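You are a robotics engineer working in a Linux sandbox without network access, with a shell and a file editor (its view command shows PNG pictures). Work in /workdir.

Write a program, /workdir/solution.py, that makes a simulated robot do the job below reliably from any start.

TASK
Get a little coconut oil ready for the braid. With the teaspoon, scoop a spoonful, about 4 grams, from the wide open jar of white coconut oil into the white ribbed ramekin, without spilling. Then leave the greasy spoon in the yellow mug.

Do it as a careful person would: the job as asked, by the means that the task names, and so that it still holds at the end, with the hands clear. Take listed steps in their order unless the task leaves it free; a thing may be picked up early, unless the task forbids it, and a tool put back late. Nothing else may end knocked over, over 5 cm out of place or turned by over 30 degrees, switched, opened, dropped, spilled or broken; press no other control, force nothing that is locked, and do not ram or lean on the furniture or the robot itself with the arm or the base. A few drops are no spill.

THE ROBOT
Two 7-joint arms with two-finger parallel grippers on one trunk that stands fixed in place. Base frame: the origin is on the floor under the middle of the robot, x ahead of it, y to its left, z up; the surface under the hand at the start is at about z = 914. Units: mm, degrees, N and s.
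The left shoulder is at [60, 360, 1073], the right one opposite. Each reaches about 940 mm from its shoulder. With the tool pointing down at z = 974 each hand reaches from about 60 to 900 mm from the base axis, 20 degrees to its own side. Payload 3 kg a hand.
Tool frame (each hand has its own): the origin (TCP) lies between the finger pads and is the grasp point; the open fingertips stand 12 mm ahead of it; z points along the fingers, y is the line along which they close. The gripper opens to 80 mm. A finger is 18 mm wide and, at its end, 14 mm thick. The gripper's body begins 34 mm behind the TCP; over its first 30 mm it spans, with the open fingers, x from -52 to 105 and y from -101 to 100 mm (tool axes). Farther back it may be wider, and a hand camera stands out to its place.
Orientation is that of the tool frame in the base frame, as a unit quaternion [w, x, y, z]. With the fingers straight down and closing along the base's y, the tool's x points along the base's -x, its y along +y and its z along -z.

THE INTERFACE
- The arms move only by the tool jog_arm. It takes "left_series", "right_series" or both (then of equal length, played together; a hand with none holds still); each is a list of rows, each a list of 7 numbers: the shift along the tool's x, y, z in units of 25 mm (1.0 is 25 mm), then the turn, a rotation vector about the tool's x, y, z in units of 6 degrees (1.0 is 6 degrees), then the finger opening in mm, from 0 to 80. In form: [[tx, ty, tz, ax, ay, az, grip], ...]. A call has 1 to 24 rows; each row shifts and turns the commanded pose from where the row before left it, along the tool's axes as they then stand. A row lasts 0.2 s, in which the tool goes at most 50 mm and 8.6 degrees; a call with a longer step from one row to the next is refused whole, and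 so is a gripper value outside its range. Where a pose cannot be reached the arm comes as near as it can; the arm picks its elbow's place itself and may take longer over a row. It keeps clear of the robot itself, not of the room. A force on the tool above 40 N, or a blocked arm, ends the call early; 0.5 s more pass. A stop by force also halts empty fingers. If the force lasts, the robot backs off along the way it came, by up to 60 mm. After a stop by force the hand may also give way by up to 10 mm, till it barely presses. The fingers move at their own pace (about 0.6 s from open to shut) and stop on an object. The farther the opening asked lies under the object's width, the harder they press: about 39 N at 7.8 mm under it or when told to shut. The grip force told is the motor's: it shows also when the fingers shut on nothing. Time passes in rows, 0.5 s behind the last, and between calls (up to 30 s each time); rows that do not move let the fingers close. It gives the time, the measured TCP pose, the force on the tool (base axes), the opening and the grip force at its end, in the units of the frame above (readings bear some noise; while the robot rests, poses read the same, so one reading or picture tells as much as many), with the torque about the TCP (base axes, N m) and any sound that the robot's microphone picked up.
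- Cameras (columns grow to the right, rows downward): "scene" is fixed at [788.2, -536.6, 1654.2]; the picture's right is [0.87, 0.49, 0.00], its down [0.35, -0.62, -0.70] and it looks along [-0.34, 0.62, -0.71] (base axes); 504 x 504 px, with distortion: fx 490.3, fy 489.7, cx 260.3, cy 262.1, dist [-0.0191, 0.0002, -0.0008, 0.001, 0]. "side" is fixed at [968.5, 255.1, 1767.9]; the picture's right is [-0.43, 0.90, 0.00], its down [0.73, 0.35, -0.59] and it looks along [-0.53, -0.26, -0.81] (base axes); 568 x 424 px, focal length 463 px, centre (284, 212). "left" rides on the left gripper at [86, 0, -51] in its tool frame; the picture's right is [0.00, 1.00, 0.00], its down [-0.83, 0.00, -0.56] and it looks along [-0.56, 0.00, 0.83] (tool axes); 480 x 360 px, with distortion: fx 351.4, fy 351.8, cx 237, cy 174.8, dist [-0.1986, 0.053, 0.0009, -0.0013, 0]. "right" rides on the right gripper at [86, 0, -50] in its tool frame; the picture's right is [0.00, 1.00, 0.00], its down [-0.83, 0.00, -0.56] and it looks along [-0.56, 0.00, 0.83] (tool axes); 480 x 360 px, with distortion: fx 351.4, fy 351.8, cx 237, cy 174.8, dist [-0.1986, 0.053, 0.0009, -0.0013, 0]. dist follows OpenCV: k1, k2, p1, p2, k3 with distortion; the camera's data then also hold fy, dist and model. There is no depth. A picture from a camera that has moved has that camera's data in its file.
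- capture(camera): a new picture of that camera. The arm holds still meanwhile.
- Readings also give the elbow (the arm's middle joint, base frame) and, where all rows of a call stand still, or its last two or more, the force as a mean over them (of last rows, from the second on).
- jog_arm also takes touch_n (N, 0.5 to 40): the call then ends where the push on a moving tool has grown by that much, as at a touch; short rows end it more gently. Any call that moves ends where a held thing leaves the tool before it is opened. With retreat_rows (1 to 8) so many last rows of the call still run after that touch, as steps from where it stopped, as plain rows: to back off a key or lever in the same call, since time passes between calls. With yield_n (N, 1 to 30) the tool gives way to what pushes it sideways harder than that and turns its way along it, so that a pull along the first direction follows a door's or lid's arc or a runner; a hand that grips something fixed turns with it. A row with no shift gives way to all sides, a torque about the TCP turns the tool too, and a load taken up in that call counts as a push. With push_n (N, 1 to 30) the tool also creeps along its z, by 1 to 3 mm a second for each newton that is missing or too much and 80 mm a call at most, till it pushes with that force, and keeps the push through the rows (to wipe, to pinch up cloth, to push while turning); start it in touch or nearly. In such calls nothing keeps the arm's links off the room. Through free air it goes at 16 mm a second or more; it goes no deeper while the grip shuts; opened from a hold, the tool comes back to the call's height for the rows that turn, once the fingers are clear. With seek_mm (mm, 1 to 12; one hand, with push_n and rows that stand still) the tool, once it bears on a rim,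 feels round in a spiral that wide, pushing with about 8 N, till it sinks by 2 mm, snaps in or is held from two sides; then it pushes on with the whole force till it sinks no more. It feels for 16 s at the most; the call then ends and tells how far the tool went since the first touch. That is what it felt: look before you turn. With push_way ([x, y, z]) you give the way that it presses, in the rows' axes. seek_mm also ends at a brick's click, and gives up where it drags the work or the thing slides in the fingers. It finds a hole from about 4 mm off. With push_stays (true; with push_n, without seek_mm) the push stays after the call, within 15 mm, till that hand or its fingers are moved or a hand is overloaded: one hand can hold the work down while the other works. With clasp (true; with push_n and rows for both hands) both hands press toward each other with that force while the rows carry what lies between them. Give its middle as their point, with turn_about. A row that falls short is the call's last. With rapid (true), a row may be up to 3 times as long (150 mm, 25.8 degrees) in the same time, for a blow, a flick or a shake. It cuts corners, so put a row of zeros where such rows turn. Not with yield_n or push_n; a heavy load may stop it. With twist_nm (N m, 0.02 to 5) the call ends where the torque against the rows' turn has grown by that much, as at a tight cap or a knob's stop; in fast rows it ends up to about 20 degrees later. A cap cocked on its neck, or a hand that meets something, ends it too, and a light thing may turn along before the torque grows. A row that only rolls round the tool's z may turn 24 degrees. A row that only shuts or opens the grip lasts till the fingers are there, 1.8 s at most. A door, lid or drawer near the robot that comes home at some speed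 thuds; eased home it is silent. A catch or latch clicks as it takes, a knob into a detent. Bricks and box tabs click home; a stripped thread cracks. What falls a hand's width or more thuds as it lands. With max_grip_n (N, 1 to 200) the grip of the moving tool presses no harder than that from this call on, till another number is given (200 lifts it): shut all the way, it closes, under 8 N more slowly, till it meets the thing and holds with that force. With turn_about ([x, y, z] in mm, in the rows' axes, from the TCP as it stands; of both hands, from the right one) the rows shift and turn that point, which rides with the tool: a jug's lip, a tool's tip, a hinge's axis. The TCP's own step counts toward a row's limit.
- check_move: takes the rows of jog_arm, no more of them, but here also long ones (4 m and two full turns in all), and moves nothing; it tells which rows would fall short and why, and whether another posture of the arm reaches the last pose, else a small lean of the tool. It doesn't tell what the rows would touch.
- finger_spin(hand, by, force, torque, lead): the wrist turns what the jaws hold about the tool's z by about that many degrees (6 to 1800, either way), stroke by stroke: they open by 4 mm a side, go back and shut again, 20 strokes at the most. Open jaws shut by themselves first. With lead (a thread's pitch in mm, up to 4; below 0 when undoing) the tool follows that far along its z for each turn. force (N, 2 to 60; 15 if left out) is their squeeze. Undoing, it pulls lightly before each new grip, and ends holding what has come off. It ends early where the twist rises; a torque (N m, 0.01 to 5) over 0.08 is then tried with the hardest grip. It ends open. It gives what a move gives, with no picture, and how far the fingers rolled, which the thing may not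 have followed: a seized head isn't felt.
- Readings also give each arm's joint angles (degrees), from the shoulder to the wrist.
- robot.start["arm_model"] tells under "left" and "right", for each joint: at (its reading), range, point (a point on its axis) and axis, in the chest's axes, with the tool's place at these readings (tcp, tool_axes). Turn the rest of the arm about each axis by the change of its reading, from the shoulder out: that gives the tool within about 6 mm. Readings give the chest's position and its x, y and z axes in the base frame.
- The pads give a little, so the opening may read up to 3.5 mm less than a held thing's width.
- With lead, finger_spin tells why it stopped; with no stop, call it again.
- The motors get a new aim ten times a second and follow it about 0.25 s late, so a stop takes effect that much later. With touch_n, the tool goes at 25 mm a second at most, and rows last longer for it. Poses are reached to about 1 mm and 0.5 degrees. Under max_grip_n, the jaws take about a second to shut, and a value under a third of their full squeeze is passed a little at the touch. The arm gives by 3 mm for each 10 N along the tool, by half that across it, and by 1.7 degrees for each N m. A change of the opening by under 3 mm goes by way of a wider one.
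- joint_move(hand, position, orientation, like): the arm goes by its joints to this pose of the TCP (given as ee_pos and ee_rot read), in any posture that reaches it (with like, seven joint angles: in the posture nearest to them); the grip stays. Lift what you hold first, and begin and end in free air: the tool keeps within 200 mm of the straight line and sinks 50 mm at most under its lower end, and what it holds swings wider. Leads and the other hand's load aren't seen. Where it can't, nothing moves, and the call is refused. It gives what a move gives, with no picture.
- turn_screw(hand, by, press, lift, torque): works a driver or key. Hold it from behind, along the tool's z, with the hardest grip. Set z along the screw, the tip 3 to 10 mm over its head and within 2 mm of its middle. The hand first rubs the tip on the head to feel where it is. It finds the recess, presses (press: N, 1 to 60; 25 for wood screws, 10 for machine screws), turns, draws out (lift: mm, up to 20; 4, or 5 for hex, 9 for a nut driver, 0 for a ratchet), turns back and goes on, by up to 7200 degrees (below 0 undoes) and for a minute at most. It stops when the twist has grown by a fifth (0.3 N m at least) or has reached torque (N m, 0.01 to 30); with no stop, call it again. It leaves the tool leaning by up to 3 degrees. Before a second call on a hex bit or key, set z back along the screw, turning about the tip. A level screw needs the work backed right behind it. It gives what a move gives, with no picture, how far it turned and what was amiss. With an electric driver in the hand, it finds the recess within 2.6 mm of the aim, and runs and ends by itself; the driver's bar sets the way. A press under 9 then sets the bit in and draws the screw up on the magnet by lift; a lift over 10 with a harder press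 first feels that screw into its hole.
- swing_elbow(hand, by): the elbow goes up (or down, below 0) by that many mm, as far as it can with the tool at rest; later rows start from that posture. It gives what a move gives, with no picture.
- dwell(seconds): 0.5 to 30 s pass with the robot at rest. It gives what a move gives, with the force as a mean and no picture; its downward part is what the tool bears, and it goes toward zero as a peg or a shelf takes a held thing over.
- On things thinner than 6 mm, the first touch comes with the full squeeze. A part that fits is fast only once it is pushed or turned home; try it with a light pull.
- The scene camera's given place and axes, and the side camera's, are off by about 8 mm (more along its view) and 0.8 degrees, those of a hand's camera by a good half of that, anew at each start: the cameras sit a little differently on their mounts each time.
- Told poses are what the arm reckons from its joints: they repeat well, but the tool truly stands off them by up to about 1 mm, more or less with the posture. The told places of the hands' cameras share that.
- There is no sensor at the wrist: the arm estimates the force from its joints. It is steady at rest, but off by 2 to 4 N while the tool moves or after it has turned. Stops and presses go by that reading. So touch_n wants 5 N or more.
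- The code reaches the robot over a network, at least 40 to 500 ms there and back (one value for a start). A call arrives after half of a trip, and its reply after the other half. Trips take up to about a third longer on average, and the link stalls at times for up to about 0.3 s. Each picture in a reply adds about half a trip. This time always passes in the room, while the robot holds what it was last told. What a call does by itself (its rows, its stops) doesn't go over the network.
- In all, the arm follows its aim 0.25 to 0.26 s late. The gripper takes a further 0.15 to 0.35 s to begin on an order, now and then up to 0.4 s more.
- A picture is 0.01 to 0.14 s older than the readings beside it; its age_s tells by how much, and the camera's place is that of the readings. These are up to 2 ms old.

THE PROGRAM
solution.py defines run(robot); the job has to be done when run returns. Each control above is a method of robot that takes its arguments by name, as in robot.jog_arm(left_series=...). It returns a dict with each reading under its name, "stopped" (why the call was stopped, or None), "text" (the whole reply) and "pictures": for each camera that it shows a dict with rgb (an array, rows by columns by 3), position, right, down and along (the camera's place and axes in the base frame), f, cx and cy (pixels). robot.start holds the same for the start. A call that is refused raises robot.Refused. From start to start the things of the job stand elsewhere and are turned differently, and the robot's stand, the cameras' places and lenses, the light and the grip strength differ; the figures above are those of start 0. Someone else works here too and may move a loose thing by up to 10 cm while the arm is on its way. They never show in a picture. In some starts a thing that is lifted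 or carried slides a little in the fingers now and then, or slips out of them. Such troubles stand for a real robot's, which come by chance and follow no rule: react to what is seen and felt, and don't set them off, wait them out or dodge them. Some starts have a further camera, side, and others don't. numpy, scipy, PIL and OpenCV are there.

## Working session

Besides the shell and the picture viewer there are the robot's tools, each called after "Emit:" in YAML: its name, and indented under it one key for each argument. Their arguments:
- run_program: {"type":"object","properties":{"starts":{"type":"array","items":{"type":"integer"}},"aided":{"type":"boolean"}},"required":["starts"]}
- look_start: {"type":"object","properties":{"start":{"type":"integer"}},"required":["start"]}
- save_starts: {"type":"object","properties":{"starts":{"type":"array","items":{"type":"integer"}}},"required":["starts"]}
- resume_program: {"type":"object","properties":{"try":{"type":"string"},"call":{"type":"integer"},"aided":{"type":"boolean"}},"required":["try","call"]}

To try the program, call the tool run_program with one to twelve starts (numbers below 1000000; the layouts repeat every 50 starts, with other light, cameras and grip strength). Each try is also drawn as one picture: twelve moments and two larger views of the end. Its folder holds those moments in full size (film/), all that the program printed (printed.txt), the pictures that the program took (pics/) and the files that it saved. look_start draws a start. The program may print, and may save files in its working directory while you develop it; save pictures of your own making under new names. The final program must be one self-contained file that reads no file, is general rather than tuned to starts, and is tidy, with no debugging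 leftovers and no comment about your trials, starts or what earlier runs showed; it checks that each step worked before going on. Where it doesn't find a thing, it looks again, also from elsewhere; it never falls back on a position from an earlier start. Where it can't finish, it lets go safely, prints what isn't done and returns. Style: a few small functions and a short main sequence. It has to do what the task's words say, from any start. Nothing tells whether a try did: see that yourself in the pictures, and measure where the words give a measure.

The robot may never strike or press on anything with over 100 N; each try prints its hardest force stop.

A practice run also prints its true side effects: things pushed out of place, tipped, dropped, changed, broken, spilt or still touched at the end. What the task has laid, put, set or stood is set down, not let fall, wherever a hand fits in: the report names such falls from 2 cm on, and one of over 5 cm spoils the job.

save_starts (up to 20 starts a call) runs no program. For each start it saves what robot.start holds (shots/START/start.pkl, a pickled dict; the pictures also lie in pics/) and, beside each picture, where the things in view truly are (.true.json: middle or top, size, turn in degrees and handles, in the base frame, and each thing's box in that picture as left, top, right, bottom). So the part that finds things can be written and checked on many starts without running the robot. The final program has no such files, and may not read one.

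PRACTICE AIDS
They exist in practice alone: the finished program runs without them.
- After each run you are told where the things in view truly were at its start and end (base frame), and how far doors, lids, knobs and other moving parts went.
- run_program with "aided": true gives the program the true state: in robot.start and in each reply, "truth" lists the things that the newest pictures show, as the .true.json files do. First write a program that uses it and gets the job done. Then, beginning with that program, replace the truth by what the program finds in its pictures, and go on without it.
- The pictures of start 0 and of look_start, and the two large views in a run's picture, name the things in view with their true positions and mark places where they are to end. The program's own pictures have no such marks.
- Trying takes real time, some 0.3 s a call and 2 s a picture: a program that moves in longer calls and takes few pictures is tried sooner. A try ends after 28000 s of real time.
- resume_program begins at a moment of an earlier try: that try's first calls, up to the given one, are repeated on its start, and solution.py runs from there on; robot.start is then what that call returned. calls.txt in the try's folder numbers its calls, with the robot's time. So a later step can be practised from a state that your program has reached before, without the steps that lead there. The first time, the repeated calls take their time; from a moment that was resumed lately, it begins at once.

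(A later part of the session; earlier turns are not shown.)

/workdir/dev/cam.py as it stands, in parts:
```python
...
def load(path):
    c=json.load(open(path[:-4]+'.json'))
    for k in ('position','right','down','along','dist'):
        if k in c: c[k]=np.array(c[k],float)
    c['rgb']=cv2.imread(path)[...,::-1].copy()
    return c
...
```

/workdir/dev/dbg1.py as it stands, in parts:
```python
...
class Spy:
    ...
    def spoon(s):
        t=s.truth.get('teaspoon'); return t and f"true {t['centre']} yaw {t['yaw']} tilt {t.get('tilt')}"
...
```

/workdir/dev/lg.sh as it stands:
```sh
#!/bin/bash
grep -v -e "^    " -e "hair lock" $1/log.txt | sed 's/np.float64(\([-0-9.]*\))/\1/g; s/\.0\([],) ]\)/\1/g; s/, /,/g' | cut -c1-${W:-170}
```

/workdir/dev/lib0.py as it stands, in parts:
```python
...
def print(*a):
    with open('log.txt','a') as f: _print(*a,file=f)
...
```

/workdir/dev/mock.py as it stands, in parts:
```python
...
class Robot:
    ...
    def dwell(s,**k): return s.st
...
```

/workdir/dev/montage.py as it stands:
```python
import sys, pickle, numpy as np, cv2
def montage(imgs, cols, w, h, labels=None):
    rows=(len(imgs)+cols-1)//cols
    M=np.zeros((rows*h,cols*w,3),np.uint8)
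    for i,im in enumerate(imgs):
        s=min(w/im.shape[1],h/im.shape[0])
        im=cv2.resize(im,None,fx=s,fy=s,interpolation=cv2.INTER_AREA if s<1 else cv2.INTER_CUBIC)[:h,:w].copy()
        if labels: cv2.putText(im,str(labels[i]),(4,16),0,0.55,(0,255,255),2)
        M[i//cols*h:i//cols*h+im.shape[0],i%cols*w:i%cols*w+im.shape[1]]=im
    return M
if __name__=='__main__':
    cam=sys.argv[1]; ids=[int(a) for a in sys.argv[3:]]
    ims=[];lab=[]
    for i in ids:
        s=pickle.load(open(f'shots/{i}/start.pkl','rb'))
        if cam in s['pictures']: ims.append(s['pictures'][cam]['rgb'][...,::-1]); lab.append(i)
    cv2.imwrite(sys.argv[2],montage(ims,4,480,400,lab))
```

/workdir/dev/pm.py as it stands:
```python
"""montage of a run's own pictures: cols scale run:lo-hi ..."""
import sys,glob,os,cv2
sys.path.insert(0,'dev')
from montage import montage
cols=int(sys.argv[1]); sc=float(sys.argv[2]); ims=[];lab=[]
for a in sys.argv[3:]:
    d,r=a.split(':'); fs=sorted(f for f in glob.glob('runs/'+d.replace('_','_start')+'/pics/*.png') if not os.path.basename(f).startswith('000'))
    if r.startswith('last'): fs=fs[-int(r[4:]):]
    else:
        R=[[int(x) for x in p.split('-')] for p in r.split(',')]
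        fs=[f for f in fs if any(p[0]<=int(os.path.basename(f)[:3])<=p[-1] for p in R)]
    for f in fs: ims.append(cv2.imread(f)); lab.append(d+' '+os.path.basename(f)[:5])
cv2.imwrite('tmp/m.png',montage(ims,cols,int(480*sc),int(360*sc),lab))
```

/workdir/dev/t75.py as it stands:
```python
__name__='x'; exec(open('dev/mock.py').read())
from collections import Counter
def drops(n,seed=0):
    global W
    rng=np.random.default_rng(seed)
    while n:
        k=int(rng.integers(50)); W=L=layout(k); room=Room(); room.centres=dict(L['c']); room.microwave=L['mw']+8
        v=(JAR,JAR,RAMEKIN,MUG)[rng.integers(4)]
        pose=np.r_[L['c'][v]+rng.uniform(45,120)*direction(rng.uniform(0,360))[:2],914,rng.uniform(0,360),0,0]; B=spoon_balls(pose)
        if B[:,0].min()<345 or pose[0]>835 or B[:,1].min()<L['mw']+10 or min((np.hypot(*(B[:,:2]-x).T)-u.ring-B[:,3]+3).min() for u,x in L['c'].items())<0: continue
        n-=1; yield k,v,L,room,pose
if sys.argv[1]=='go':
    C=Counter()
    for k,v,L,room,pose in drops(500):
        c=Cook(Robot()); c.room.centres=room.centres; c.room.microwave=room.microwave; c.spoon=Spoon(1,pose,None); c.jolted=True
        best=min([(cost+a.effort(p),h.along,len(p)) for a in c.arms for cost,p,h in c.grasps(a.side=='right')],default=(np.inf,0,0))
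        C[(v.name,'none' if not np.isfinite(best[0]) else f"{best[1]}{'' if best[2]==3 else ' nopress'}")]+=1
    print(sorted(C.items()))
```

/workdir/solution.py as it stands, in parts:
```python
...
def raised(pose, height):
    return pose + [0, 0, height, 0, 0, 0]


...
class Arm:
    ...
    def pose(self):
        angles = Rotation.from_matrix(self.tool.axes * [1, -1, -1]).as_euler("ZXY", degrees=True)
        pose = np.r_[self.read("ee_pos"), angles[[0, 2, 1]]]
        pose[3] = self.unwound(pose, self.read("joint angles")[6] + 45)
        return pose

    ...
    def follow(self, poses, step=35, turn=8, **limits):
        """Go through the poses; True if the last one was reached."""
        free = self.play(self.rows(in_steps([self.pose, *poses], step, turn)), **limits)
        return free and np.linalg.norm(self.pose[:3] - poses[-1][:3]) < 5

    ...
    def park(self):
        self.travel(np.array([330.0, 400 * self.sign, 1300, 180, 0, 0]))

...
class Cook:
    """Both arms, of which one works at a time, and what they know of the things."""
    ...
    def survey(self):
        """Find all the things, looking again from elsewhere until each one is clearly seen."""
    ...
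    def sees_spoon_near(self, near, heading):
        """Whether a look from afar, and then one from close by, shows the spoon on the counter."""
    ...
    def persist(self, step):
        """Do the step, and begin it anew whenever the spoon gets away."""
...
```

```bash
cd /workdir && cat dev/build.sh && echo ---- && cat dev/resume.py && echo ---- && ls dev && echo ---- && cat dev/t76.py && echo ---- && cat dev/mock.py
```

```text
#!/bin/bash
cd /workdir; if [ "$1" = final ]; then cat src/*.py > solution.py; else cat src/*.py dev/peek.py dev/dbg1.py > solution.py; fi
----
import pickle as _pk
def resumed(robot,d,call):
    D=[e for e in _pk.load(open(f'/workdir/runs/{d}/data.pkl','rb')) if e['n']<=call]
    S0=_pk.load(open('/workdir/shots/0/start.pkl','rb'))
    robot.start={**S0,**robot.start,'pictures':S0['pictures']}
    cook=Cook(robot)
    for a in cook.arms: a.mount=Frame(*[e for e in D if e['side']==a.side][-1]['mount'])
    e=D[-1]; cook.arm=cook.arms[e['side']=='right']; cook.room.centres={v:e['centres'][v.name] for v in (JAR,RAMEKIN,MUG)}; cook.room.microwave=-345
    cook.spoon=Spoon(1,np.zeros(6),None)
    if e['hold']: cook.arm.hold=Hold(*e['hold'][:4]); cook.arm.opening=0.; cook.check_hold()
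    return cook
----
build.sh
cam.py
crop.py
dbg0.py
dbg1.py
dm.py
dn.py
dry.py
dw.py
dz.py
e1.py
e10.py
e11.py
e12.py
e13.py
e14.py
e15.py
e2.py
e3.py
e4.py
e5.py
e6.py
e7.py
e8.py
e9.py
ed.py
ends.py
flip.py
last.sh
layouts.py
lg.sh
lib0.py
ll.sh
mklump.py
mock.py
montage.py
mp.py
off.py
peek.py
peek0.py
pm.py
r1.py
r2.py
r3.py
r4.py
r5.py
replay.py
resume.py
sh.sh
t1.py
t10.py
t11.py
t12.py
t13.py
t14.py
t15.py
t16.py
t17.py
t18.py
t19.py
t2.py
t20.py
t21.py
t22.py
t23.py
t24.py
t25.py
t26.py
t27.py
t28.py
t29.py
t3.py
t30.py
t31.py
t32.py
t33.py
t34.py
t35.py
t36.py
t37.py
t38.py
t39.py
t4.py
t40.py
t41.py
t42.py
t43.py
t5.py
t50.py
t51.py
t52.py
t53.py
t54.py
t55.py
t56.py
t57.py
t58.py
t59.py
t6.py
t60.py
t61.py
t62.py
t63.py
t64.py
t65.py
t66.py
t67.py
t68.py
t69.py
t7.py
t70.py
t71.py
t72.py
t73.py
t74.py
t75.py
t76.py
t8.py
t9.py
x1.py
x2.py
x3.py
----
exec(open('dev/t75.py').read())
import time
C=Counter(); t0=time.time()
for k,v,L,room,pose in drops(int(sys.argv[2]),int(sys.argv[1])):
    W=dict(L,gap=99,span=0,twist=0,bend=180,log='',room=room,spoon=pose.copy())
    c=Cook(Robot()); c.room.centres=dict(room.centres); c.room.microwave=room.microwave; c.spoon=Spoon(1,pose.copy(),None); c.jolted=True
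    c.arm=c.arms[1]; c.worker=lambda: c.arms[1]
    try: c.take_spoon(); r='ok'
    except Trouble as x: r='FAIL'
    C[v.name,r,W['log'].count('(')]+=1
    import re
    bad=any(int(b)<min(int(a),-3)-1 for a,b in re.findall(r'g(-?\d+)>(-?\d+)',W['log']))
    if r!='ok' or bad: print(k,v.name,r,pose[[0,1,3]],pose[:2]-L['c'][v],W['log'][:70],flush=True)
    if time.time()-t0>520: break
print(sorted(C.items()))
----
"""kinematic mock with perfect perception, for the logic and the planner"""
import sys,pickle,glob,json,traceback
exec(''.join(open(f).read() for f in sorted(glob.glob('src/*.py'))))
np.set_printoptions(precision=0,suppress=True,linewidth=200)
S0=pickle.load(open('shots/0/start.pkl','rb'))
class Refused(Exception): pass
class FakeView:
    def __init__(s,*a): pass
    def set_mount(s,m): pass
View=FakeView
camera_mount=lambda *a:None; aligned_mount=lambda *a:None
fit_vessel=lambda views,v,g:(W['c'][v],0.8); microwave_front=lambda v:W['mw']
def fit_spoon(*a,**k): return Spoon(0.8,np.r_[W['spoon'][:2],914,W['spoon'][3],0,0],None)
fit_propped=lambda views,v,c:Spoon(0.6,W['spoon'].copy(),v)
fit_oval=lambda v,p,reach:13. if reach>25 else 10.7*(np.linalg.norm(p[:2]-W['c'][JAR])<40)
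def refit_spoon(v,s):
    p=s.copy(); p[:2]=W['spoon'][:2]; p[3]=s[3]+wrap(W['spoon'][3]-s[3]); return Spoon((0.9 if W['flipped'] else 0.8) if face_down(s)==W['flipped'] else 0.4,p,None)
fit_hold=lambda v,h,hold:(hold,0.7)
class Robot:
    Refused=Refused
    def __init__(s): s.start=dict(S0); s.st=dict(S0); s.n=0; s.rows=0
    def capture(s,camera): return {'pictures':{camera:None}}
    def dwell(s,**k): return s.st
    def swing_elbow(s,**k): return s.st
    def go(s,kw,move):
        side='left' if 'left_series' in kw else 'right'; rows=kw[side+'_series']; arm=W['cook'].arms[side=='right']
        if not 1<=len(rows)<=24: raise Refused('rows')
        p=np.array(s.st[side+'_ee_pos']); R=Rotation.from_quat(np.roll(s.st[side+'_ee_rot'],-1)); short=False; p0=p; q7=s.st[side+'_joint angles'][6]
        for r in np.array(rows):
            if move and (np.linalg.norm(r[:3])>2 or np.linalg.norm(r[3:6])*6>8.6): raise Refused('long')
            p=p+R.apply(r[:3]*25); R=R*Rotation.from_rotvec(r[3:6]*6,degrees=True)
            pose=np.r_[p,Rotation.from_matrix(R.as_matrix()*[1,-1,-1]).as_euler('ZXY',degrees=True)[[0,2,1]]]; po=arm.posture(pose); po=Posture(po.hand,*[x[0] for x in po[1:]])
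            if po.span>724: short=True
            if move:
                W['gap']=min(W['gap'],W['room'].gap(po.hand)); W['fore']=min(W.get('fore',999),W['room'].gap(forearm_balls(po.elbow,po.wrist))); W['span']=max(W['span'],po.span); W['bend']=min(W['bend'],po.bend)
                q7+=wrap(po.twist-45-q7); W['twist']=max(W['twist'],abs(q7+45))
        if not move: return {side+' hand would fall short':1} if short else {}
        s.rows+=len(rows)+4; g=rows[-1][6]
        s.st=dict(s.st,**{side+'_ee_pos':p,side+'_ee_rot':np.roll(R.as_quat(),1),side+'_width':max(g,6) if arm.hold else g,side+'_joint angles':[0]*6+[q7],'stopped':None,side+'_elbow':po.elbow})
        if arm.hold: W['spoon']=arm.hold.spoon(pose)
        if 'push_n' in kw:
            B=spoon_balls(raised(W['spoon'],30)); d=np.r_[(p-p0)[:2],0,0]; g0=W['room'].gap(B,tight=True)
            W['log']+=f"({np.linalg.norm(d):.0f} g{g0:.0f}>{W['room'].gap(np.vstack(np.linspace(B,B+d,20)),tight=True):.0f} p{pose[4]:.0f}) "
            W['spoon']=W['spoon']+np.r_[d,0,0]
        if kw.get('max_grip_n',200)<10:
            W['flipped']=False; W['spoon']=pose_with(spoon_line(-45),np.r_[pose[:2],917],pose[3]+180,0.); W['spoon'][2]=914
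        return s.st
    def jog_arm(s,**kw): return s.go(kw,True)
    def check_move(s,**kw): return s.go(kw,False)
_i=Cook.__init__
def i(c,r): W['cook']=c; _i(c,r)
Cook.__init__=i
for n in ('grasp','lay_down','turn_over','drag_clear'):
    if hasattr(Cook,n):
        def w(c,*a,f=getattr(Cook,n),n=n): W['log']+=n[0]+c.arm.side[0].upper()+' '; return f(c,*a)
        setattr(Cook,n,w)
def layout(k):
    T={}
    for f in glob.glob(f'shots/{k}/pics/*.true.json'):
        for t in json.load(open(f))['things']: T[t['name']]=t
    c={JAR:np.array(T['coconut oil jar']['centre'][:2]),RAMEKIN:np.array(T['oil dish']['centre'][:2]),MUG:np.array(T['mug']['centre'][:2])-18.5*direction(float(T['mug']['yaw']))[:2]}
    mw=[t['centre'][1] for n,t in T.items() if ' key' in n]
    return dict(c=c,mw=mw[0] if mw else -398,spoon=np.r_[T['teaspoon']['centre'][:2],914,T['teaspoon']['yaw'],0,0],flipped=False)
def trial(L,name):
    global W
    W=dict(L,gap=99,span=0,twist=0,bend=180,log=''); W['room']=Room(); W['room'].centres=dict(L['c']); W['room'].microwave=L['mw']; r=Robot()
    try: run(r)
    except Exception: traceback.print_exc()
    print(name,W['log'],W['cook'].arm.side,f"gap {W['gap']:.0f} fore {W['fore']:.0f} span {W['span']:.0f} twist {W['twist']:.0f} bend {W['bend']:.0f} t {r.rows*0.2:.0f}",flush=True)
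if __name__=='__main__':
    for k in sys.argv[2:]: trial(dict(layout(int(k)),flipped=sys.argv[1]=='f'),k)
```

```bash
cd /workdir && ls runs | tail -15 && ls runs/053_start48 && cat runs/053_start48/calls.txt | sed -n 30,110p && cat runs/053_start48/printed.txt
```

```text
051_start35
051_start36
051_start37
051_start38
051_start39
053_start40
053_start41
053_start42
053_start43
053_start44
053_start45
053_start46
053_start47
053_start48
053_start49
calls.txt
film
film.png
pics
printed.txt
solution.py
30 62.7 s check_move
31 66.9 s jog_arm
32 68.5 s jog_arm
33 69.9 s jog_arm
34 71.9 s jog_arm
35 75.9 s jog_arm
36 76.1 s check_move
37 81.3 s jog_arm
38 81.4 s capture
39 82.7 s jog_arm
40 82.8 s capture
41 84.3 s swing_elbow
42 86.1 s jog_arm
43 87.0 s swing_elbow
44 88.2 s jog_arm
45 89.1 s swing_elbow
46 90.1 s jog_arm
47 90.3 s check_move
48 91.3 s swing_elbow
49 94.8 s jog_arm
50 96.0 s jog_arm
51 97.8 s jog_arm
52 97.9 s check_move
53 99.5 s jog_arm
54 99.6 s capture
55 101.0 s check_move
56 102.6 s jog_arm
57 102.7 s capture
58 105.5 s check_move
59 106.7 s jog_arm
60 106.8 s capture
61 108.3 s jog_arm
62 108.5 s capture
63 109.5 s swing_elbow
64 111.1 s jog_arm
65 112.0 s swing_elbow
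66 113.2 s jog_arm
67 114.1 s swing_elbow
68 115.6 s jog_arm
69 116.5 s swing_elbow
70 118.4 s jog_arm
71 118.6 s check_move
72 120.5 s jog_arm
73 120.7 s capture
74 122.0 s check_move
75 123.6 s jog_arm
76 123.7 s capture
77 130.6 s jog_arm
78 134.6 s jog_arm
79 136.2 s jog_arm
80 139.4 s jog_arm
Not done: a spoonful of oil in the ramekin and the spoon in the mug (the left arm cannot reach its work).
```

```bash
cd /workdir && cat dev/t75.py && cat dev/peek.py dev/dbg1.py dev/r5.py && (timeout 560 python dev/mock.py n $(seq 0 24) > tmp/mock_a.txt 2>&1 &  timeout 560 python dev/mock.py n $(seq 25 49) > tmp/mock_b.txt 2>&1; wait); grep -v -e '^Done' -e 'carries' tmp/mock_a.txt tmp/mock_b.txt | cut -d: -f2-
```

```text
__name__='x'; exec(open('dev/mock.py').read())
from collections import Counter
def drops(n,seed=0):
    global W
    rng=np.random.default_rng(seed)
    while n:
        k=int(rng.integers(50)); W=L=layout(k); room=Room(); room.centres=dict(L['c']); room.microwave=L['mw']+8
        v=(JAR,JAR,RAMEKIN,MUG)[rng.integers(4)]
        pose=np.r_[L['c'][v]+rng.uniform(45,120)*direction(rng.uniform(0,360))[:2],914,rng.uniform(0,360),0,0]; B=spoon_balls(pose)
        if B[:,0].min()<345 or pose[0]>835 or B[:,1].min()<L['mw']+10 or min((np.hypot(*(B[:,:2]-x).T)-u.ring-B[:,3]+3).min() for u,x in L['c'].items())<0: continue
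        n-=1; yield k,v,L,room,pose
if sys.argv[1]=='go':
    C=Counter()
    for k,v,L,room,pose in drops(500):
        c=Cook(Robot()); c.room.centres=room.centres; c.room.microwave=room.microwave; c.spoon=Spoon(1,pose,None); c.jolted=True
        best=min([(cost+a.effort(p),h.along,len(p)) for a in c.arms for cost,p,h in c.grasps(a.side=='right')],default=(np.inf,0,0))
        C[(v.name,'none' if not np.isfinite(best[0]) else f"{best[1]}{'' if best[2]==3 else ' nopress'}")]+=1
    print(sorted(C.items()))
_stow=stow_spoon
def stow_spoon(cook):
    _stow(cook)
    cook.locate(RAMEKIN); c=cook.room.centres
    with suppress(Trouble): cook.arm.look(gazes([*c[RAMEKIN],COUNTER+12],190,slants=(36,)))
    cook.arm.look(gazes([*(c[JAR]+c[RAMEKIN]+c[MUG])/3,COUNTER],380))

import json, pickle, traceback, time as _time
_print=print
def _fmt(v):
    if isinstance(v,np.ndarray): return np.round(v,1).tolist()
    if isinstance(v,(float,np.floating)): return round(float(v),2)
    if isinstance(v,Vessel): return v.name
    if isinstance(v,Arm): return v.side
    if isinstance(v,tuple): return tuple(_fmt(x) for x in v)
    if isinstance(v,list): return f'[{len(v)}]'
    if isinstance(v,(str,int,bool,np.bool_,type(None))): return v
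    return type(v).__name__
def log(*a):
    with open('log.txt','a') as f: _print(*[v if isinstance(v,list) else _fmt(v) for v in a],file=f)
DATA=[]; SPY=[None]; TAG=['start']
class Spy:
    def __init__(s,robot):
        s._r=robot; s.start=robot.start; s.Refused=robot.Refused; s.truth={}; s.n=0; s.t=0; s._note(robot.start); SPY[0]=s
    def _note(s,r):
        for t in r.get('truth',[]):
            o=s.truth.get(t['name'])
            if o and t['name'] not in('teaspoon','hair lock') and 'centre' in t and np.abs(np.subtract(o['centre'],t['centre'])).max()>2: log('MOVED',t['name'],o['centre'],t['centre'])
            s.truth[t['name']]=t
    def __getattr__(s,name):
        def call(**kw):
            r=getattr(s._r,name)(**kw); s._note(r); s.n+=1
            side='left' if 'left_series' in kw else 'right'
            if name=='jog_arm':
                s.t=r['time_s']
                q=r[side+'_ee_rot']; e=Rotation.from_quat([*q[1:],q[0]]).as_euler('ZYX',degrees=True)
                log('   ',s.n,side[0],r['time_s'],len(kw[side+'_series']),[round(v) for v in r[side+'_ee_pos']],[round(v) for v in e[:2]],'w',r[side+'_width'],'F',[round(v) for v in r[side+'_wrist_force']],'e',round(r[side+'_elbow'][1]),'q',[round(v) for v in r[side+'_joint angles']])
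                if r['stopped']: log('STOP',s.n,r['stopped'][:110])
                for k in r:
                    if 'sound' in k or 'heard' in k: log('SOUND',k,str(r[k]))
            elif name=='swing_elbow': log('    swing',s.n,r['time_s'],r[kw['hand']+'_elbow'],r[kw['hand']+'_ee_pos'],r['stopped'],r['text'][:90].replace('\n',' '))
            elif name=='check_move':
                if 'fall short' in r['text']: log('  check',s.n,r['text'][:160])
            return r
        return call
    def centre(s,v):
        t=s.truth.get({'jar':'coconut oil jar','ramekin':'oil dish','mug':'mug'}[v.name])
        if not t: return np.zeros(2)
        c=np.array(t['centre'][:2])
        return c-18.5*direction(float(t['yaw']))[:2] if v.name=='mug' else c
    def spoon(s):
        t=s.truth.get('teaspoon'); return t and f"true {t['centre']} yaw {t['yaw']} tilt {t.get('tilt')}"
def _wrap(name,after):
    f=globals()[name]
    def g(*a,**k):
        r=f(*a,**k); after(r,*a,**k); return r
    globals()[name]=g
_wrap('fit_vessel',lambda r,views,v,g: log(' vessel',v,r[0],'match',r[1],'err',r[0]-SPY[0].centre(v)))
_wrap('fit_spoon',lambda r,*a,**k: log(' spoon',r,'mid',place(r.pose,[0,0,-7]),SPY[0].spoon()))
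_wrap('fit_propped',lambda r,*a,**k: log(' propped',r,'mid',place(r.pose,[0,0,-7]),SPY[0].spoon()))
LAST=[None]
_wrap('best_fit',lambda r,*a: LAST.__setitem__(0,r))
_wrap('fit_oval',lambda r,*a: log(' lump',r,LAST[0]))
_wrap('refit_spoon',lambda r,*a,**k: log(' refit',r.match,r.pose,SPY[0].spoon()))
_wrap('aligned_mount',lambda r,m,*a: log(' align',np.round(Rotation.from_matrix(r.axes@m.axes.T).as_rotvec(degrees=True),2).tolist(),r.origin))
_wrap('fit_hold',lambda r,view,hand,hold: log(' hold',r[0][:3],'match',r[1],'mid',place(r[0].spoon(hand),[0,0,-7]),r[0].spoon(hand)[3:],SPY[0].spoon()))
def _trace(owner,name):
    f=getattr(owner,name) if owner else globals()[name]
    def g(*a,**k):
        log('>',name,*[_fmt(v) for v in a[1:]],'call',SPY[0].n); TAG.append(name+''.join('_'+v.name for v in a if isinstance(v,Vessel)))
        try: return f(*a,**k)
        finally: TAG.pop()
    setattr(owner,name,g) if owner else globals().update({name:g})
for _n in 'survey locate find_spoon grasp lay_down check_hold press_level turn_over drag_clear serve_oil stow_spoon scoop wipe weigh let_go sees_dollop sees_spoon_in'.split():
    if hasattr(Cook,_n): _trace(Cook,_n)
    elif _n in globals(): _trace(None,_n)
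_view=Arm.view
def _rec(a,pic,tag): DATA.append(dict(tag=tag,n=SPY[0].n,side=a.side,pic=pic,pos=a.read('ee_pos'),rot=a.read('ee_rot'),width=a.read('width'),truth=dict(SPY[0].truth),hold=a.hold and tuple(a.hold),mount=tuple(a.mount),centres={v.name:c for v,c in a.room.centres.items()}))
def _v(a,*p,**k):
    v=_view(a,*p,**k); _rec(a,v.lens,TAG[-1]); return v
Arm.view=_v
_init=Arm.__init__
def _i(a,*p): _init(a,*p); _rec(a,a.state['pictures'][a.side],'start')
Arm.__init__=_i
_choose=Arm.choose
def _c(a,o):
    r=_choose(a,o)
    if r[0] is None or r[1] is not None: log(' chose',a,r[1],'effort',r[0] is not None and a.effort(r[0]))
    return r
Arm.choose=_c
_run=run
def run(robot):
    try: _run(Spy(robot))
    except Exception: log(traceback.format_exc()); raise
    finally: log('END',SPY[0].t,SPY[0].spoon()); pickle.dump(DATA,open('data.pkl','wb'))
def run(robot):
    cook=resumed(robot,'048_start20',81); cook.room.microwave=-346; cook.greasy=True
    print('wiped',wipe(cook))
    cook.persist(stow_spoon); cook.arm.park()
0 gL lL gR  right gap 19 fore 70 span 690 twist 122 bend 52 t 120
1 gL lL gR  right gap 9 fore 83 span 670 twist 106 bend 57 t 115
2 gR lR gR  right gap 9 fore 39 span 689 twist 122 bend 45 t 105
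3 gL lL gR  right gap 20 fore 69 span 691 twist 142 bend 58 t 125
4 gL lL gR  right gap 19 fore 79 span 690 twist 106 bend 55 t 115
5 gR lR gR  right gap 3 fore 30 span 684 twist 106 bend 60 t 103
6 gL lL gR  right gap 20 fore 65 span 675 twist 141 bend 52 t 121
7 gR lR gR  right gap 20 fore 40 span 690 twist 145 bend 56 t 117
8 gL lL gR  right gap 9 fore 69 span 690 twist 114 bend 51 t 117
9 gR  right gap 9 fore 72 span 690 twist 106 bend 40 t 97
10 gR lR gR  right gap 9 fore 67 span 690 twist 117 bend 55 t 110
11 gR  right gap 9 fore 33 span 709 twist 143 bend 48 t 109
12 gL lL gR  right gap 9 fore 73 span 699 twist 129 bend 56 t 123
13 gL lL gR  right gap 9 fore 48 span 670 twist 118 bend 56 t 115
14 gL lL gR  right gap 9 fore 81 span 670 twist 106 bend 63 t 114
15 gR  right gap 9 fore 47 span 690 twist 140 bend 41 t 92
16 gL lL gR  right gap 9 fore 59 span 690 twist 122 bend 55 t 121
17 gR lR gR  right gap 16 fore 45 span 720 twist 123 bend 53 t 121
18 gR  right gap 20 fore 41 span 690 twist 145 bend 30 t 105
19 gL lL gR  right gap 9 fore 73 span 670 twist 122 bend 53 t 119
20 gL lL gR  right gap 20 fore 62 span 691 twist 148 bend 52 t 127
21 gR  right gap 20 fore 74 span 707 twist 131 bend 56 t 102
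22 gL lL gR  right gap 9 fore 80 span 695 twist 121 bend 58 t 115
23 gL lL gR  right gap 20 fore 33 span 693 twist 147 bend 59 t 129
24 gR  right gap 9 fore 53 span 672 twist 134 bend 43 t 89
25 gL lL gR  right gap 9 fore 79 span 690 twist 125 bend 52 t 118
26 gR lR gR  right gap 16 fore 60 span 691 twist 145 bend 53 t 114
27 gL lL gR  right gap 9 fore 60 span 704 twist 131 bend 53 t 126
28 gL lL gR  right gap 9 fore 73 span 691 twist 126 bend 52 t 123
29 gL lL gR  right gap 15 fore 59 span 691 twist 145 bend 54 t 134
30 gL lL gR  right gap 9 fore 37 span 722 twist 128 bend 55 t 123
31 gL lL gR  right gap 9 fore 33 span 703 twist 125 bend 57 t 123
32 gR lR gR  right gap 9 fore 50 span 690 twist 119 bend 47 t 110
33 gR lR gR  right gap 9 fore 69 span 689 twist 126 bend 47 t 110
34 gR  right gap 10 fore 43 span 691 twist 145 bend 41 t 100
35 gR  right gap 20 fore 57 span 710 twist 142 bend 40 t 107
36 gR  right gap 9 fore 84 span 671 twist 121 bend 54 t 91
37 gR lR gR  right gap 13 fore 35 span 705 twist 129 bend 59 t 127
38 gL lL gR  right gap 19 fore 23 span 715 twist 119 bend 54 t 128
39 gL lL gR  right gap 9 fore 68 span 711 twist 120 bend 53 t 129
40 gL lL gR  right gap 9 fore 56 span 690 twist 119 bend 49 t 118
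41 gR  right gap 20 fore 39 span 680 twist 147 bend 47 t 107
42 gL lL gR  right gap 9 fore 49 span 680 twist 124 bend 57 t 115
43 gR  right gap 9 fore 25 span 692 twist 153 bend 45 t 95
44 gL lL gR  right gap 20 fore 75 span 670 twist 133 bend 53 t 115
45 gL lL gR  right gap 9 fore 59 span 721 twist 106 bend 54 t 119
46 gL lL gR  right gap 9 fore 65 span 701 twist 135 bend 55 t 115
47 gL lL gR  right gap 9 fore 64 span 721 twist 116 bend 54 t 117
48 gL lL gR  right gap 9 fore 36 span 690 twist 135 bend 54 t 120
49 gR lR gR  right gap 18 fore 71 span 696 twist 135 bend 53 t 111
```

```bash
cd /workdir && cat > dev/r6.py <<'EOF'
import pickle as _pk
_run0=run
def run(robot):
    now=robot.start
    S0=_pk.load(open('/workdir/shots/48/start.pkl','rb'))
    robot.start=S0
    cook=Cook(robot)
    st=robot.dwell(seconds=0.5)
    for a in cook.arms: a.state=st
    cook.arm=cook.arms[1]
    cook.arm.follow([raised(cook.arm.pose,100)])
    cook.survey(); cook.jolted=True
    cook.sees_spoon_near(cook.spoon.pose[:2],180)
    for step in (serve_oil,stow_spoon):
        cook.persist(step); print('done')
    cook.arm.park()
EOF
cat src/*.py dev/r6.py dev/peek.py dev/dbg1.py > solution.py; cat dev/sh.sh dev/ll.sh; python dev/pm.py 2 1.5 053_48:70-77
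```

```text
#!/bin/bash
for d in "$@"; do echo "== $d"; dev/lg.sh $d | grep -E "lump|hold \(|STOP|SOUND|MOVED|chose.*\([0-9]+,-?[0-9]+\)|None|propped|find|press|lay_down|grasp|check [0-9]|wipe|scoop|weigh|dollop|stow|Error" | sed -E 's/ hold \(([-0-9]+)[.0-9]*,[^,]*,([0-9]+).*/h\1\/\2/; s/ lump ([0-9.]+) .*,([-0-9.]+)\)/L\1(\2)/; s/ chose [a-z]* (\(.*\)) effort ([0-9]+).*/\1e\2/; s/ propped \(([0-9.]+).*/P\1/; s/ spoon \(([0-9.]+).*/S\1/; s/ \[[0-9]+\]//; s/ call /@/; s/^> /|/' | cut -c1-60 | tr '\n' ' '; echo; done
#!/bin/bash
cat $1/log.txt | sed 's/np.float64(\([-0-9.]*\))/\1/g; s/\.0\([],) ]\)/\1/g; s/, /,/g; s/ e -\?[0-9]* q.*//' | grep -v swing | cut -c1-150
```

View /workdir/tmp/m.png

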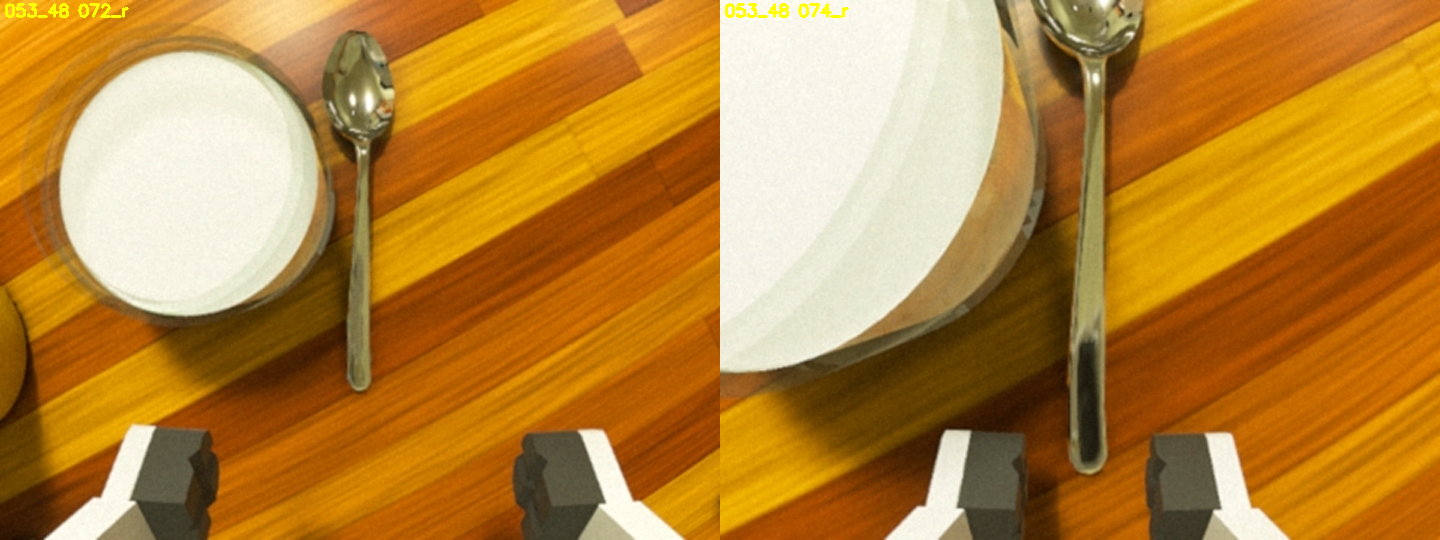

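Emit:
resume_program:
  try: "053_start48"
  call: 76
  aided: true

```text
start 48: the program ran to its end; ended at 427 s after 175 calls; force stops 0; side effects: none; picture: runs/055_start48/film.png
truly, at the start (base frame, mm): teaspoon middle [576.0, 190.0, 921.0], turned -135.0 degrees; coconut oil jar middle [557.0, 18.0, 954.0], turned -64.0 degrees; oil dish middle [679.0, -149.0, 937.0], turned -17.0 degrees; mug middle [533.0, -127.0, 961.0], turned -163.0 degrees; popcorn key middle [495.0, -398.0, 1092.0], slid to -0.0 (shut 0.0, open 2.0); potato key middle [474.0, -398.0, 1092.0], slid to -0.0 (shut 0.0, open 2.0); pizza key middle [453.0, -398.0, 1092.0], slid to -0.0 (shut 0.0, open 2.0); drink key middle [495.0, -398.0, 1078.0], slid to -0.0 (shut 0.0, open 2.0); plate key middle [474.0, -398.0, 1078.0], slid to -0.0 (shut 0.0, open 2.0); veg key middle [453.0, -398.0, 1078.0], slid to -0.0 (shut 0.0, open 2.0); reheat key middle [495.0, -398.0, 1064.0], slid to -0.0 (shut 0.0, open 2.0); soften key middle [474.0, -398.0, 1064.0], slid to -0.0 (shut 0.0, open 2.0); melt key middle [452.0, -398.0, 1064.0], slid to -0.0 (shut 0.0, open 2.0); ten second key middle [495.0, -398.0, 1050.0], slid to -0.0 (shut 0.0, open 2.0); thirty second key middle [474.0, -398.0, 1050.0], slid to -0.0 (shut 0.0, open 2.0); one minute key middle [452.0, -398.0, 1050.0], slid to -0.0 (shut 0.0, open 2.0)
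truly, at the end (base frame, mm): teaspoon middle [540.0, -116.0, 980.0], turned -32.0 degrees; coconut oil jar middle [557.0, 18.0, 954.0], turned -64.0 degrees; oil dish middle [679.0, -149.0, 937.0], turned -17.0 degrees; mug middle [533.0, -127.0, 961.0], turned -163.0 degrees; pizza key middle [453.0, -398.0, 1092.0], slid to -0.0 (shut 0.0, open 2.0); popcorn key middle [495.0, -398.0, 1092.0], slid to -0.0 (shut 0.0, open 2.0); door release button middle [473.0, -396.0, 956.0], slid to -0.0 (shut 0.0, open 5.0); microwave middle [659.0, -569.0, 1049.0], turned 180.0 degrees; microwave door middle [700.0, -411.0, 1055.0], turned to -0.0 degrees (shut 0.0, open 100.0)
truly, parts that move: popcorn key slides from 0 (shut) to 2 (open) mm: -0 at the start, -0 to -0 on the way, -0 at the end; potato key slides from 0 (shut) to 2 (open) mm: -0 at the start, -0 to -0 on the way, -0 at the end; pizza key slides from 0 (shut) to 2 (open) mm: -0 at the start, -0 to -0 on the way, -0 at the end; drink key slides from 0 (shut) to 2 (open) mm: -0 at the start, -0 to -0 on the way, -0 at the end; plate key slides from 0 (shut) to 2 (open) mm: -0 at the start, -0 to -0 on the way, -0 at the end; veg key slides from 0 (shut) to 2 (open) mm: -0 at the start, -0 to -0 on the way, -0 at the end; reheat key slides from 0 (shut) to 2 (open) mm: -0 at the start, -0 to -0 on the way, -0 at the end; soften key slides from 0 (shut) to 2 (open) mm: -0 at the start, -0 to -0 on the way, -0 at the end
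The spoon carries about 4.3 g of oil.
done
done
```

```bash
cd /workdir; dev/ll.sh runs/055_start48 | sed -n '/drag_clear/,/scoop/p' | cut -c1-140; dev/sh.sh runs/055_start48; cat dev/dn.py
```

```text
> drag_clear call 41
    43 l 219.3 11 [638,35,1041] [-140,-40] w 80.2 F [-4,1,-1]
    44 l 220.9 1 [638,35,1042] [-140,-40] w 0 F [-3,2,-1]
    45 l 224.6 15 [638,35,984] [-140,-40] w 0 F [0,-3,3]
    46 l 228 14 [639,36,931] [-140,-39] w 0 F [3,1,2]
    47 l 231.6 15 [670,138,931] [-141,-40] w 0 F [0,-6,19]
    48 l 233 4 [676,150,1031] [-139,-40] w 0 F [1,2,-1]
> find_spoon call 48
    50 l 234.8 5 [611,114,1177] [-150,-9] w 80.2 F [1,1,-1]
 spoon (0.87,[612.3,157.1,914,155.7,0,0],None) mid [612.3,157.1,921] true [614,161,921] yaw 153 tilt 13
    53 l 237.5 4 [629,166,1050] [-150,-24] w 80.2 F [2,2,-2]
 spoon (0.88,[613.5,158.5,914,155.5,0,0],None) mid [613.5,158.5,921] true [614,161,921] yaw 153 tilt 13
 refit 0.69 [608,161.1,929,153.5,-4,180] true [614,161,921] yaw 153 tilt 13
> grasp left [48] call 54
 chose left (-12,5.93,18,0) effort 91.25
    56 l 241 7 [626,153,1029] [156,-18] w 60 F [3,1,-1]
 refit 0.88 [613,160.6,914,155.1,0,0] true [614,161,921] yaw 153 tilt 13
    58 l 242.8 4 [625,155,949] [155,-18] w 23.9 F [4,0,-3]
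 refit 0.68 [605.6,163.4,914,156.6,0,0] true [614,161,921] yaw 153 tilt 13
> press_level (-12,5.93,18,0) call 59
    60 l 244.3 1 [625,155,949] [155,-18] w 0 F [4,0,-3]
    61 l 246 5 [658,141,938] [156,-18] w 0 F [4,-1,-1]
    62 l 247.2 3 [659,140,931] [157,-18] w 0 F [-1,0,3]
    63 l 248.4 3 [618,157,947] [157,-18] w 23.9 F [-1,3,-2]
 refit 0.84 [615.5,161,914,154.1,0,0] true [615,162,921] yaw 153 tilt 0
    65 l 250.4 6 [628,155,930] [154,-18] w 23.9 F [-2,-3,0]
    66 l 251.7 1 [628,155,930] [154,-18] w 6.1 F [-2,-3,1]
    67 l 252.5 1 [629,156,949] [154,-18] w 6.1 F [0,-5,0]
> lay_down right call 67
 chose left [540,200,914,120,0,0] effort 0.0
    69 l 254.8 14 [603,165,970] [143,-18] w 0 F [0,-3,3]
STOP 69 stopped in row 7 (left hand): the held thing left the tool; the commanded pose is now the measured one
    70 l 256.1 1 [603,164,969] [143,-18] w 14.8 F [-1,-3,1]
    71 l 258.6 6 [610,160,1042] [143,-18] w 14.8 F [1,-4,1]
> find_spoon call 71
    73 l 260.4 5 [606,164,1187] [135,-24] w 79.8 F [-2,-3,0]
 spoon (0.91,[620.6,162,914,157.2,0,0],None) mid [620.6,162,921] true [622,159,921] yaw 157 tilt 18
    76 l 263.4 5 [634,149,1050] [135,-24] w 79.8 F [0,-2,0]
 spoon (0.91,[621.5,160.9,914,157,0,0],None) mid [621.5,160.9,921] true [622,159,921] yaw 157 tilt 18
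 refit 0.71 [620,162.2,929,156.1,-4,180] true [622,159,921] yaw 157 tilt 18
> serve_oil call 77
> grasp left [48] call 77
 chose left (-12,5.93,18,0) effort 37.1
    79 l 268.9 3 [635,156,1029] [157,-18] w 59.7 F [0,-2,0]
 refit 0.87 [621.3,160.6,914,157.1,0,0] true [622,159,921] yaw 157 tilt 18
    81 l 270.5 4 [634,154,949] [157,-18] w 23.6 F [0,-3,1]
 refit 0.77 [620.9,159.8,914,157.6,0,0] true [622,159,921] yaw 157 tilt 18
> press_level (-12,5.93,18,0) call 82
    83 l 271.9 1 [634,154,949] [157,-18] w 0 F [-1,-3,0]
    84 l 273.6 5 [674,138,939] [157,-18] w 0 F [-2,-3,0]
    85 l 275.1 3 [674,138,931] [158,-18] w 0 F [2,-1,2]
STOP 85 stopped in row 3 (left hand): the force on the tool changed by as much as was asked; the commanded pose now li
    86 l 276.3 3 [634,154,949] [158,-18] w 23.9 F [2,0,0]
 refit 0.96 [621.3,157.6,914,157.8,0,0] true [622,157,921] yaw 157 tilt 0
    88 l 278.1 5 [634,153,930] [158,-18] w 23.9 F [-1,0,0]
    89 l 279.4 1 [634,153,929] [158,-18] w 6.5 F [-1,1,-1]
    90 l 280.2 1 [633,153,949] [158,-18] w 6.5 F [-2,0,1]
> lay_down right call 90
 chose left [540,200,914,120,0,0] effort 0.0
    92 l 284.4 14 [547,188,950] [120,-18] w 0 F [-3,-1,0]
STOP 92 stopped in row 14 (left hand): the held thing left the tool; the commanded pose is now the measured one
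    93 l 285.4 1 [547,188,950] [120,-18] w 14.8 F [-3,-1,0]
    94 l 287.2 6 [551,181,1023] [120,-18] w 14.8 F [0,2,1]
> find_spoon call 94
    96 l 289.2 6 [548,186,1188] [135,-24] w 80.2 F [-2,1,-1]
 spoon (0.91,[553.5,186.7,914,125.2,0,0],None) mid [553.5,186.7,921] true [556,184,921] yaw 124 tilt 5
    99 l 292.4 5 [567,173,1050] [135,-24] w 80.2 F [-2,1,2]
 spoon (0.94,[553.8,185.6,914,125,0,0],None) mid [553.8,185.6,921] true [556,184,921] yaw 124 tilt 5
 refit 0.68 [554,186.6,929,122.9,-4,180] true [556,184,921] yaw 124 tilt 5
> serve_oil call 100
> grasp left [48] call 100
 chose left (-12,4,0,0) effort 4.31
    102 l 298.5 4 [561,175,1027] [125,0] w 60 F [-1,-1,-1]
 refit 0.94 [553.1,185.6,914,125.1,0,0] true [556,184,921] yaw 124 tilt 5
    104 l 300.1 4 [560,175,947] [125,0] w 23.9 F [-2,-2,1]
 refit 0.94 [553.6,186.4,914,124.9,0,0] true [556,184,921] yaw 124 tilt 5
> press_level (-12,4,0,0) call 105
    106 l 301.6 1 [560,176,947] [125,0] w 0 F [-1,-2,1]
    107 l 303.2 5 [584,143,936] [125,0] w 0 F [-1,0,3]
    108 l 304.5 3 [584,143,930] [125,0] w 0 F [-1,1,-2]
STOP 108 stopped in row 3 (left hand): the force on the tool changed by as much as was asked; the commanded pose now li
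    109 l 305.9 3 [560,177,947] [125,0] w 23.9 F [0,-1,-4]
 refit 0.94 [552.8,186.4,914,125.2,0,0] true [555,184,921] yaw 124 tilt 0
    111 l 307.7 5 [560,177,928] [125,0] w 23.9 F [-1,0,4]
    112 l 309 1 [560,176,927] [125,0] w 6.1 F [0,0,4]
    113 l 309.8 1 [560,177,947] [125,0] w 6.1 F [0,0,-1]
> lay_down right call 113
 chose left [600,240,914,0,0,0] effort 7.68
    115 l 313.9 16 [588,240,948] [0,0] w 6.1 F [2,-2,0]
    116 l 315.9 6 [589,240,928] [0,0] w 6.1 F [-3,1,0]
    117 l 317.1 1 [589,240,928] [0,0] w 15.2 F [-2,1,0]
    118 l 318.9 6 [589,240,1003] [0,0] w 15.2 F [-4,2,-1]
    119 l 324.3 23 [330,401,1300] [180,0] w 80.2 F [-4,2,3]
> grasp right [24] call 119
 chose right (-12,7.86,35,0) effort 9.14
    121 r 328.4 13 [468,0,1160] [-86,-18] w 59.7 F [2,-1,0]
    122 r 331.5 12 [581,240,1030] [0,-35] w 59.7 F [0,-1,-1]
 refit 0.8 [598.8,238.8,914,358.5,0,0] true [598,239,921] yaw -1 tilt 0
    124 r 333.1 4 [583,240,950] [-1,-35] w 23.6 F [1,-1,0]
 refit 0.95 [599.5,239,914,358.8,0,0] true [598,239,921] yaw -1 tilt 0
    126 r 335.1 6 [583,240,930] [-2,-35] w 23.6 F [1,0,1]
    127 r 336.3 1 [583,240,930] [-1,-35] w 6.1 F [1,0,0]
    128 r 337.1 1 [584,239,950] [-2,-35] w 6.1 F [0,0,-1]
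> scoop call 128
== runs/055_start48
S0.55 S0.4 S0.17 |grasp left@30 |find_spoon@35 S0.39 S0.92 |find_spoon@48 S0.87 S0.88 |grasp left@54 |press_level (-12,5.93,18,0)@59 |lay_down right@67 STOP 69 stopped in row 7 (left hand): the held thing left th |find_spoon@71 S0.91 S0.91 |grasp left@77 |press_level (-12,5.93,18,0)@82 STOP 85 stopped in row 3 (left hand): the force on the tool  |lay_down right@90 STOP 92 stopped in row 14 (left hand): the held thing left t |find_spoon@94 S0.91 S0.94 |grasp left@100 |press_level (-12,4,0,0)@105 STOP 108 stopped in row 3 (left hand): the force on the tool |lay_down right@113 |grasp right@119 |scoop@128 h-12/34 h-13/37 L12.07(0.57) |wipe@138 h-12/34 L11.21(0.51) h-12/30 L0(0.26) |stow_spoon@152 h-12/29 P0.57 
import sys,cv2,pickle
sys.path.insert(0,'dev')
from montage import montage
cols=int(sys.argv[1]); sc=float(sys.argv[2]); ims=[];lab=[]
for a in sys.argv[3:]:
    d,r=a.split(':'); R=[[int(x) for x in p.split('-')] for p in r.split(',')]; d='runs/'+d.replace('_','_start')
    for e in pickle.load(open(d+'/data.pkl','rb')):
        if any(p[0]<=e['n']<=p[-1] for p in R): ims.append(e['pic']['rgb'][...,::-1]); lab.append(a.split(':')[0]+f" {e['n']} "+e['tag'])
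cv2.imwrite('tmp/m.png',montage(ims,cols,int(480*sc),int(360*sc),lab))
```

```bash
cd /workdir && dev/ll.sh runs/055_start48 | sed -n '1,/drag_clear/p' | cut -c1-140; python dev/dn.py 3 1 055_48:22-41
```

```text
    3 r 127.2 3 [597,53,1150] [150,-24] w 79.4 F [0,-1,0]
> survey call 3
    4 r 131.4 18 [332,-400,1300] [-180,0] w 79.4 F [0,0,2]
    6 l 134.5 8 [481,267,1286] [-145,-24] w 80.2 F [-3,1,2]
    9 l 136.3 4 [602,259,1268] [-170,-9] w 80.2 F [0,-1,0]
    12 l 138.4 6 [548,331,1276] [145,-14] w 80.2 F [1,-2,-1]
 align [0.8,0.05,-0.4] [80.3,-5.1,-43.3]
    14 l 143.8 7 [329,400,1299] [-180,0] w 80.2 F [1,-2,2]
    16 r 147.5 11 [480,-138,1286] [145,-24] w 79.4 F [0,0,2]
    19 r 150 4 [603,-129,1268] [170,-9] w 79.4 F [0,-1,1]
    22 r 152.1 6 [548,-201,1276] [-145,-14] w 79.4 F [1,0,2]
 align [0.35,-0.02,-0.23] [85.8,-2,-46]
 vessel jar [557.2,17.3] match 0.74 err [0.2,-0.7]
 vessel ramekin [675.8,-148.8] match 0.98 err [-3.2,0.2]
 vessel mug [547,-120.5] match 0.83 err [-3.7,1.1]
 vessel ramekin [675.8,-148.8] match 0.98 err [-3.2,0.2]
 vessel jar [557.2,17.3] match 0.74 err [0.2,-0.7]
 vessel mug [547,-120.5] match 0.83 err [-3.7,1.1]
 spoon (0.55,[584.1,61.4,914,151.5,0,0],None) mid [584.1,61.4,921] true [583,62,921] yaw 152 tilt 18
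    25 r 182.2 8 [519,24,1176] [-150,-9] w 79.4 F [0,0,0]
 spoon (0.4,[835.1,155.9,914,344,0,0],None) mid [835.1,155.9,921] true [583,62,921] yaw 152 tilt 18
    27 r 188.2 15 [330,-399,1300] [180,0] w 79.4 F [0,0,1]
    29 l 193.4 22 [818,145,1049] [30,-24] w 80.2 F [-2,-3,-1]
 spoon (0.17,[847.4,168.1,914,352.5,0,0],None) mid [847.4,168.1,921] true [583,62,921] yaw 152 tilt 18
 refit 0.26 [846.2,165.8,929,360,-4,180] true [583,62,921] yaw 152 tilt 18
> serve_oil call 30
> grasp left [24] call 30
 chose left (-12,9.34,18,0) effort 19.14
    32 l 200.2 4 [830,166,1029] [0,-22] w 60 F [-1,-4,-2]
 refit 0.29 [850.7,168.3,929,5.6,-4,180] true [583,62,921] yaw 152 tilt 18
    34 l 201.9 1 [830,166,1029] [0,-22] w 14.8 F [-1,-3,-2]
    35 l 203.7 6 [821,167,1102] [0,-22] w 14.8 F [1,-3,-6]
> find_spoon call 35
    37 l 208 18 [721,267,1148] [135,6] w 80.2 F [-1,-2,-2]
 spoon (0.39,[588.7,62.1,914,147,0,0],None) mid [588.7,62.1,921] true [583,62,921] yaw 152 tilt 18
    40 l 211.3 8 [602,50,1049] [135,-24] w 80.2 F [0,-1,-2]
 spoon (0.92,[582.6,63.7,914,152.3,0,0],None) mid [582.6,63.7,921] true [583,62,921] yaw 152 tilt 18
 refit 0.71 [581.3,65.1,929,150.9,-4,180] true [583,62,921] yaw 152 tilt 18
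> serve_oil call 41
> drag_clear call 41
```

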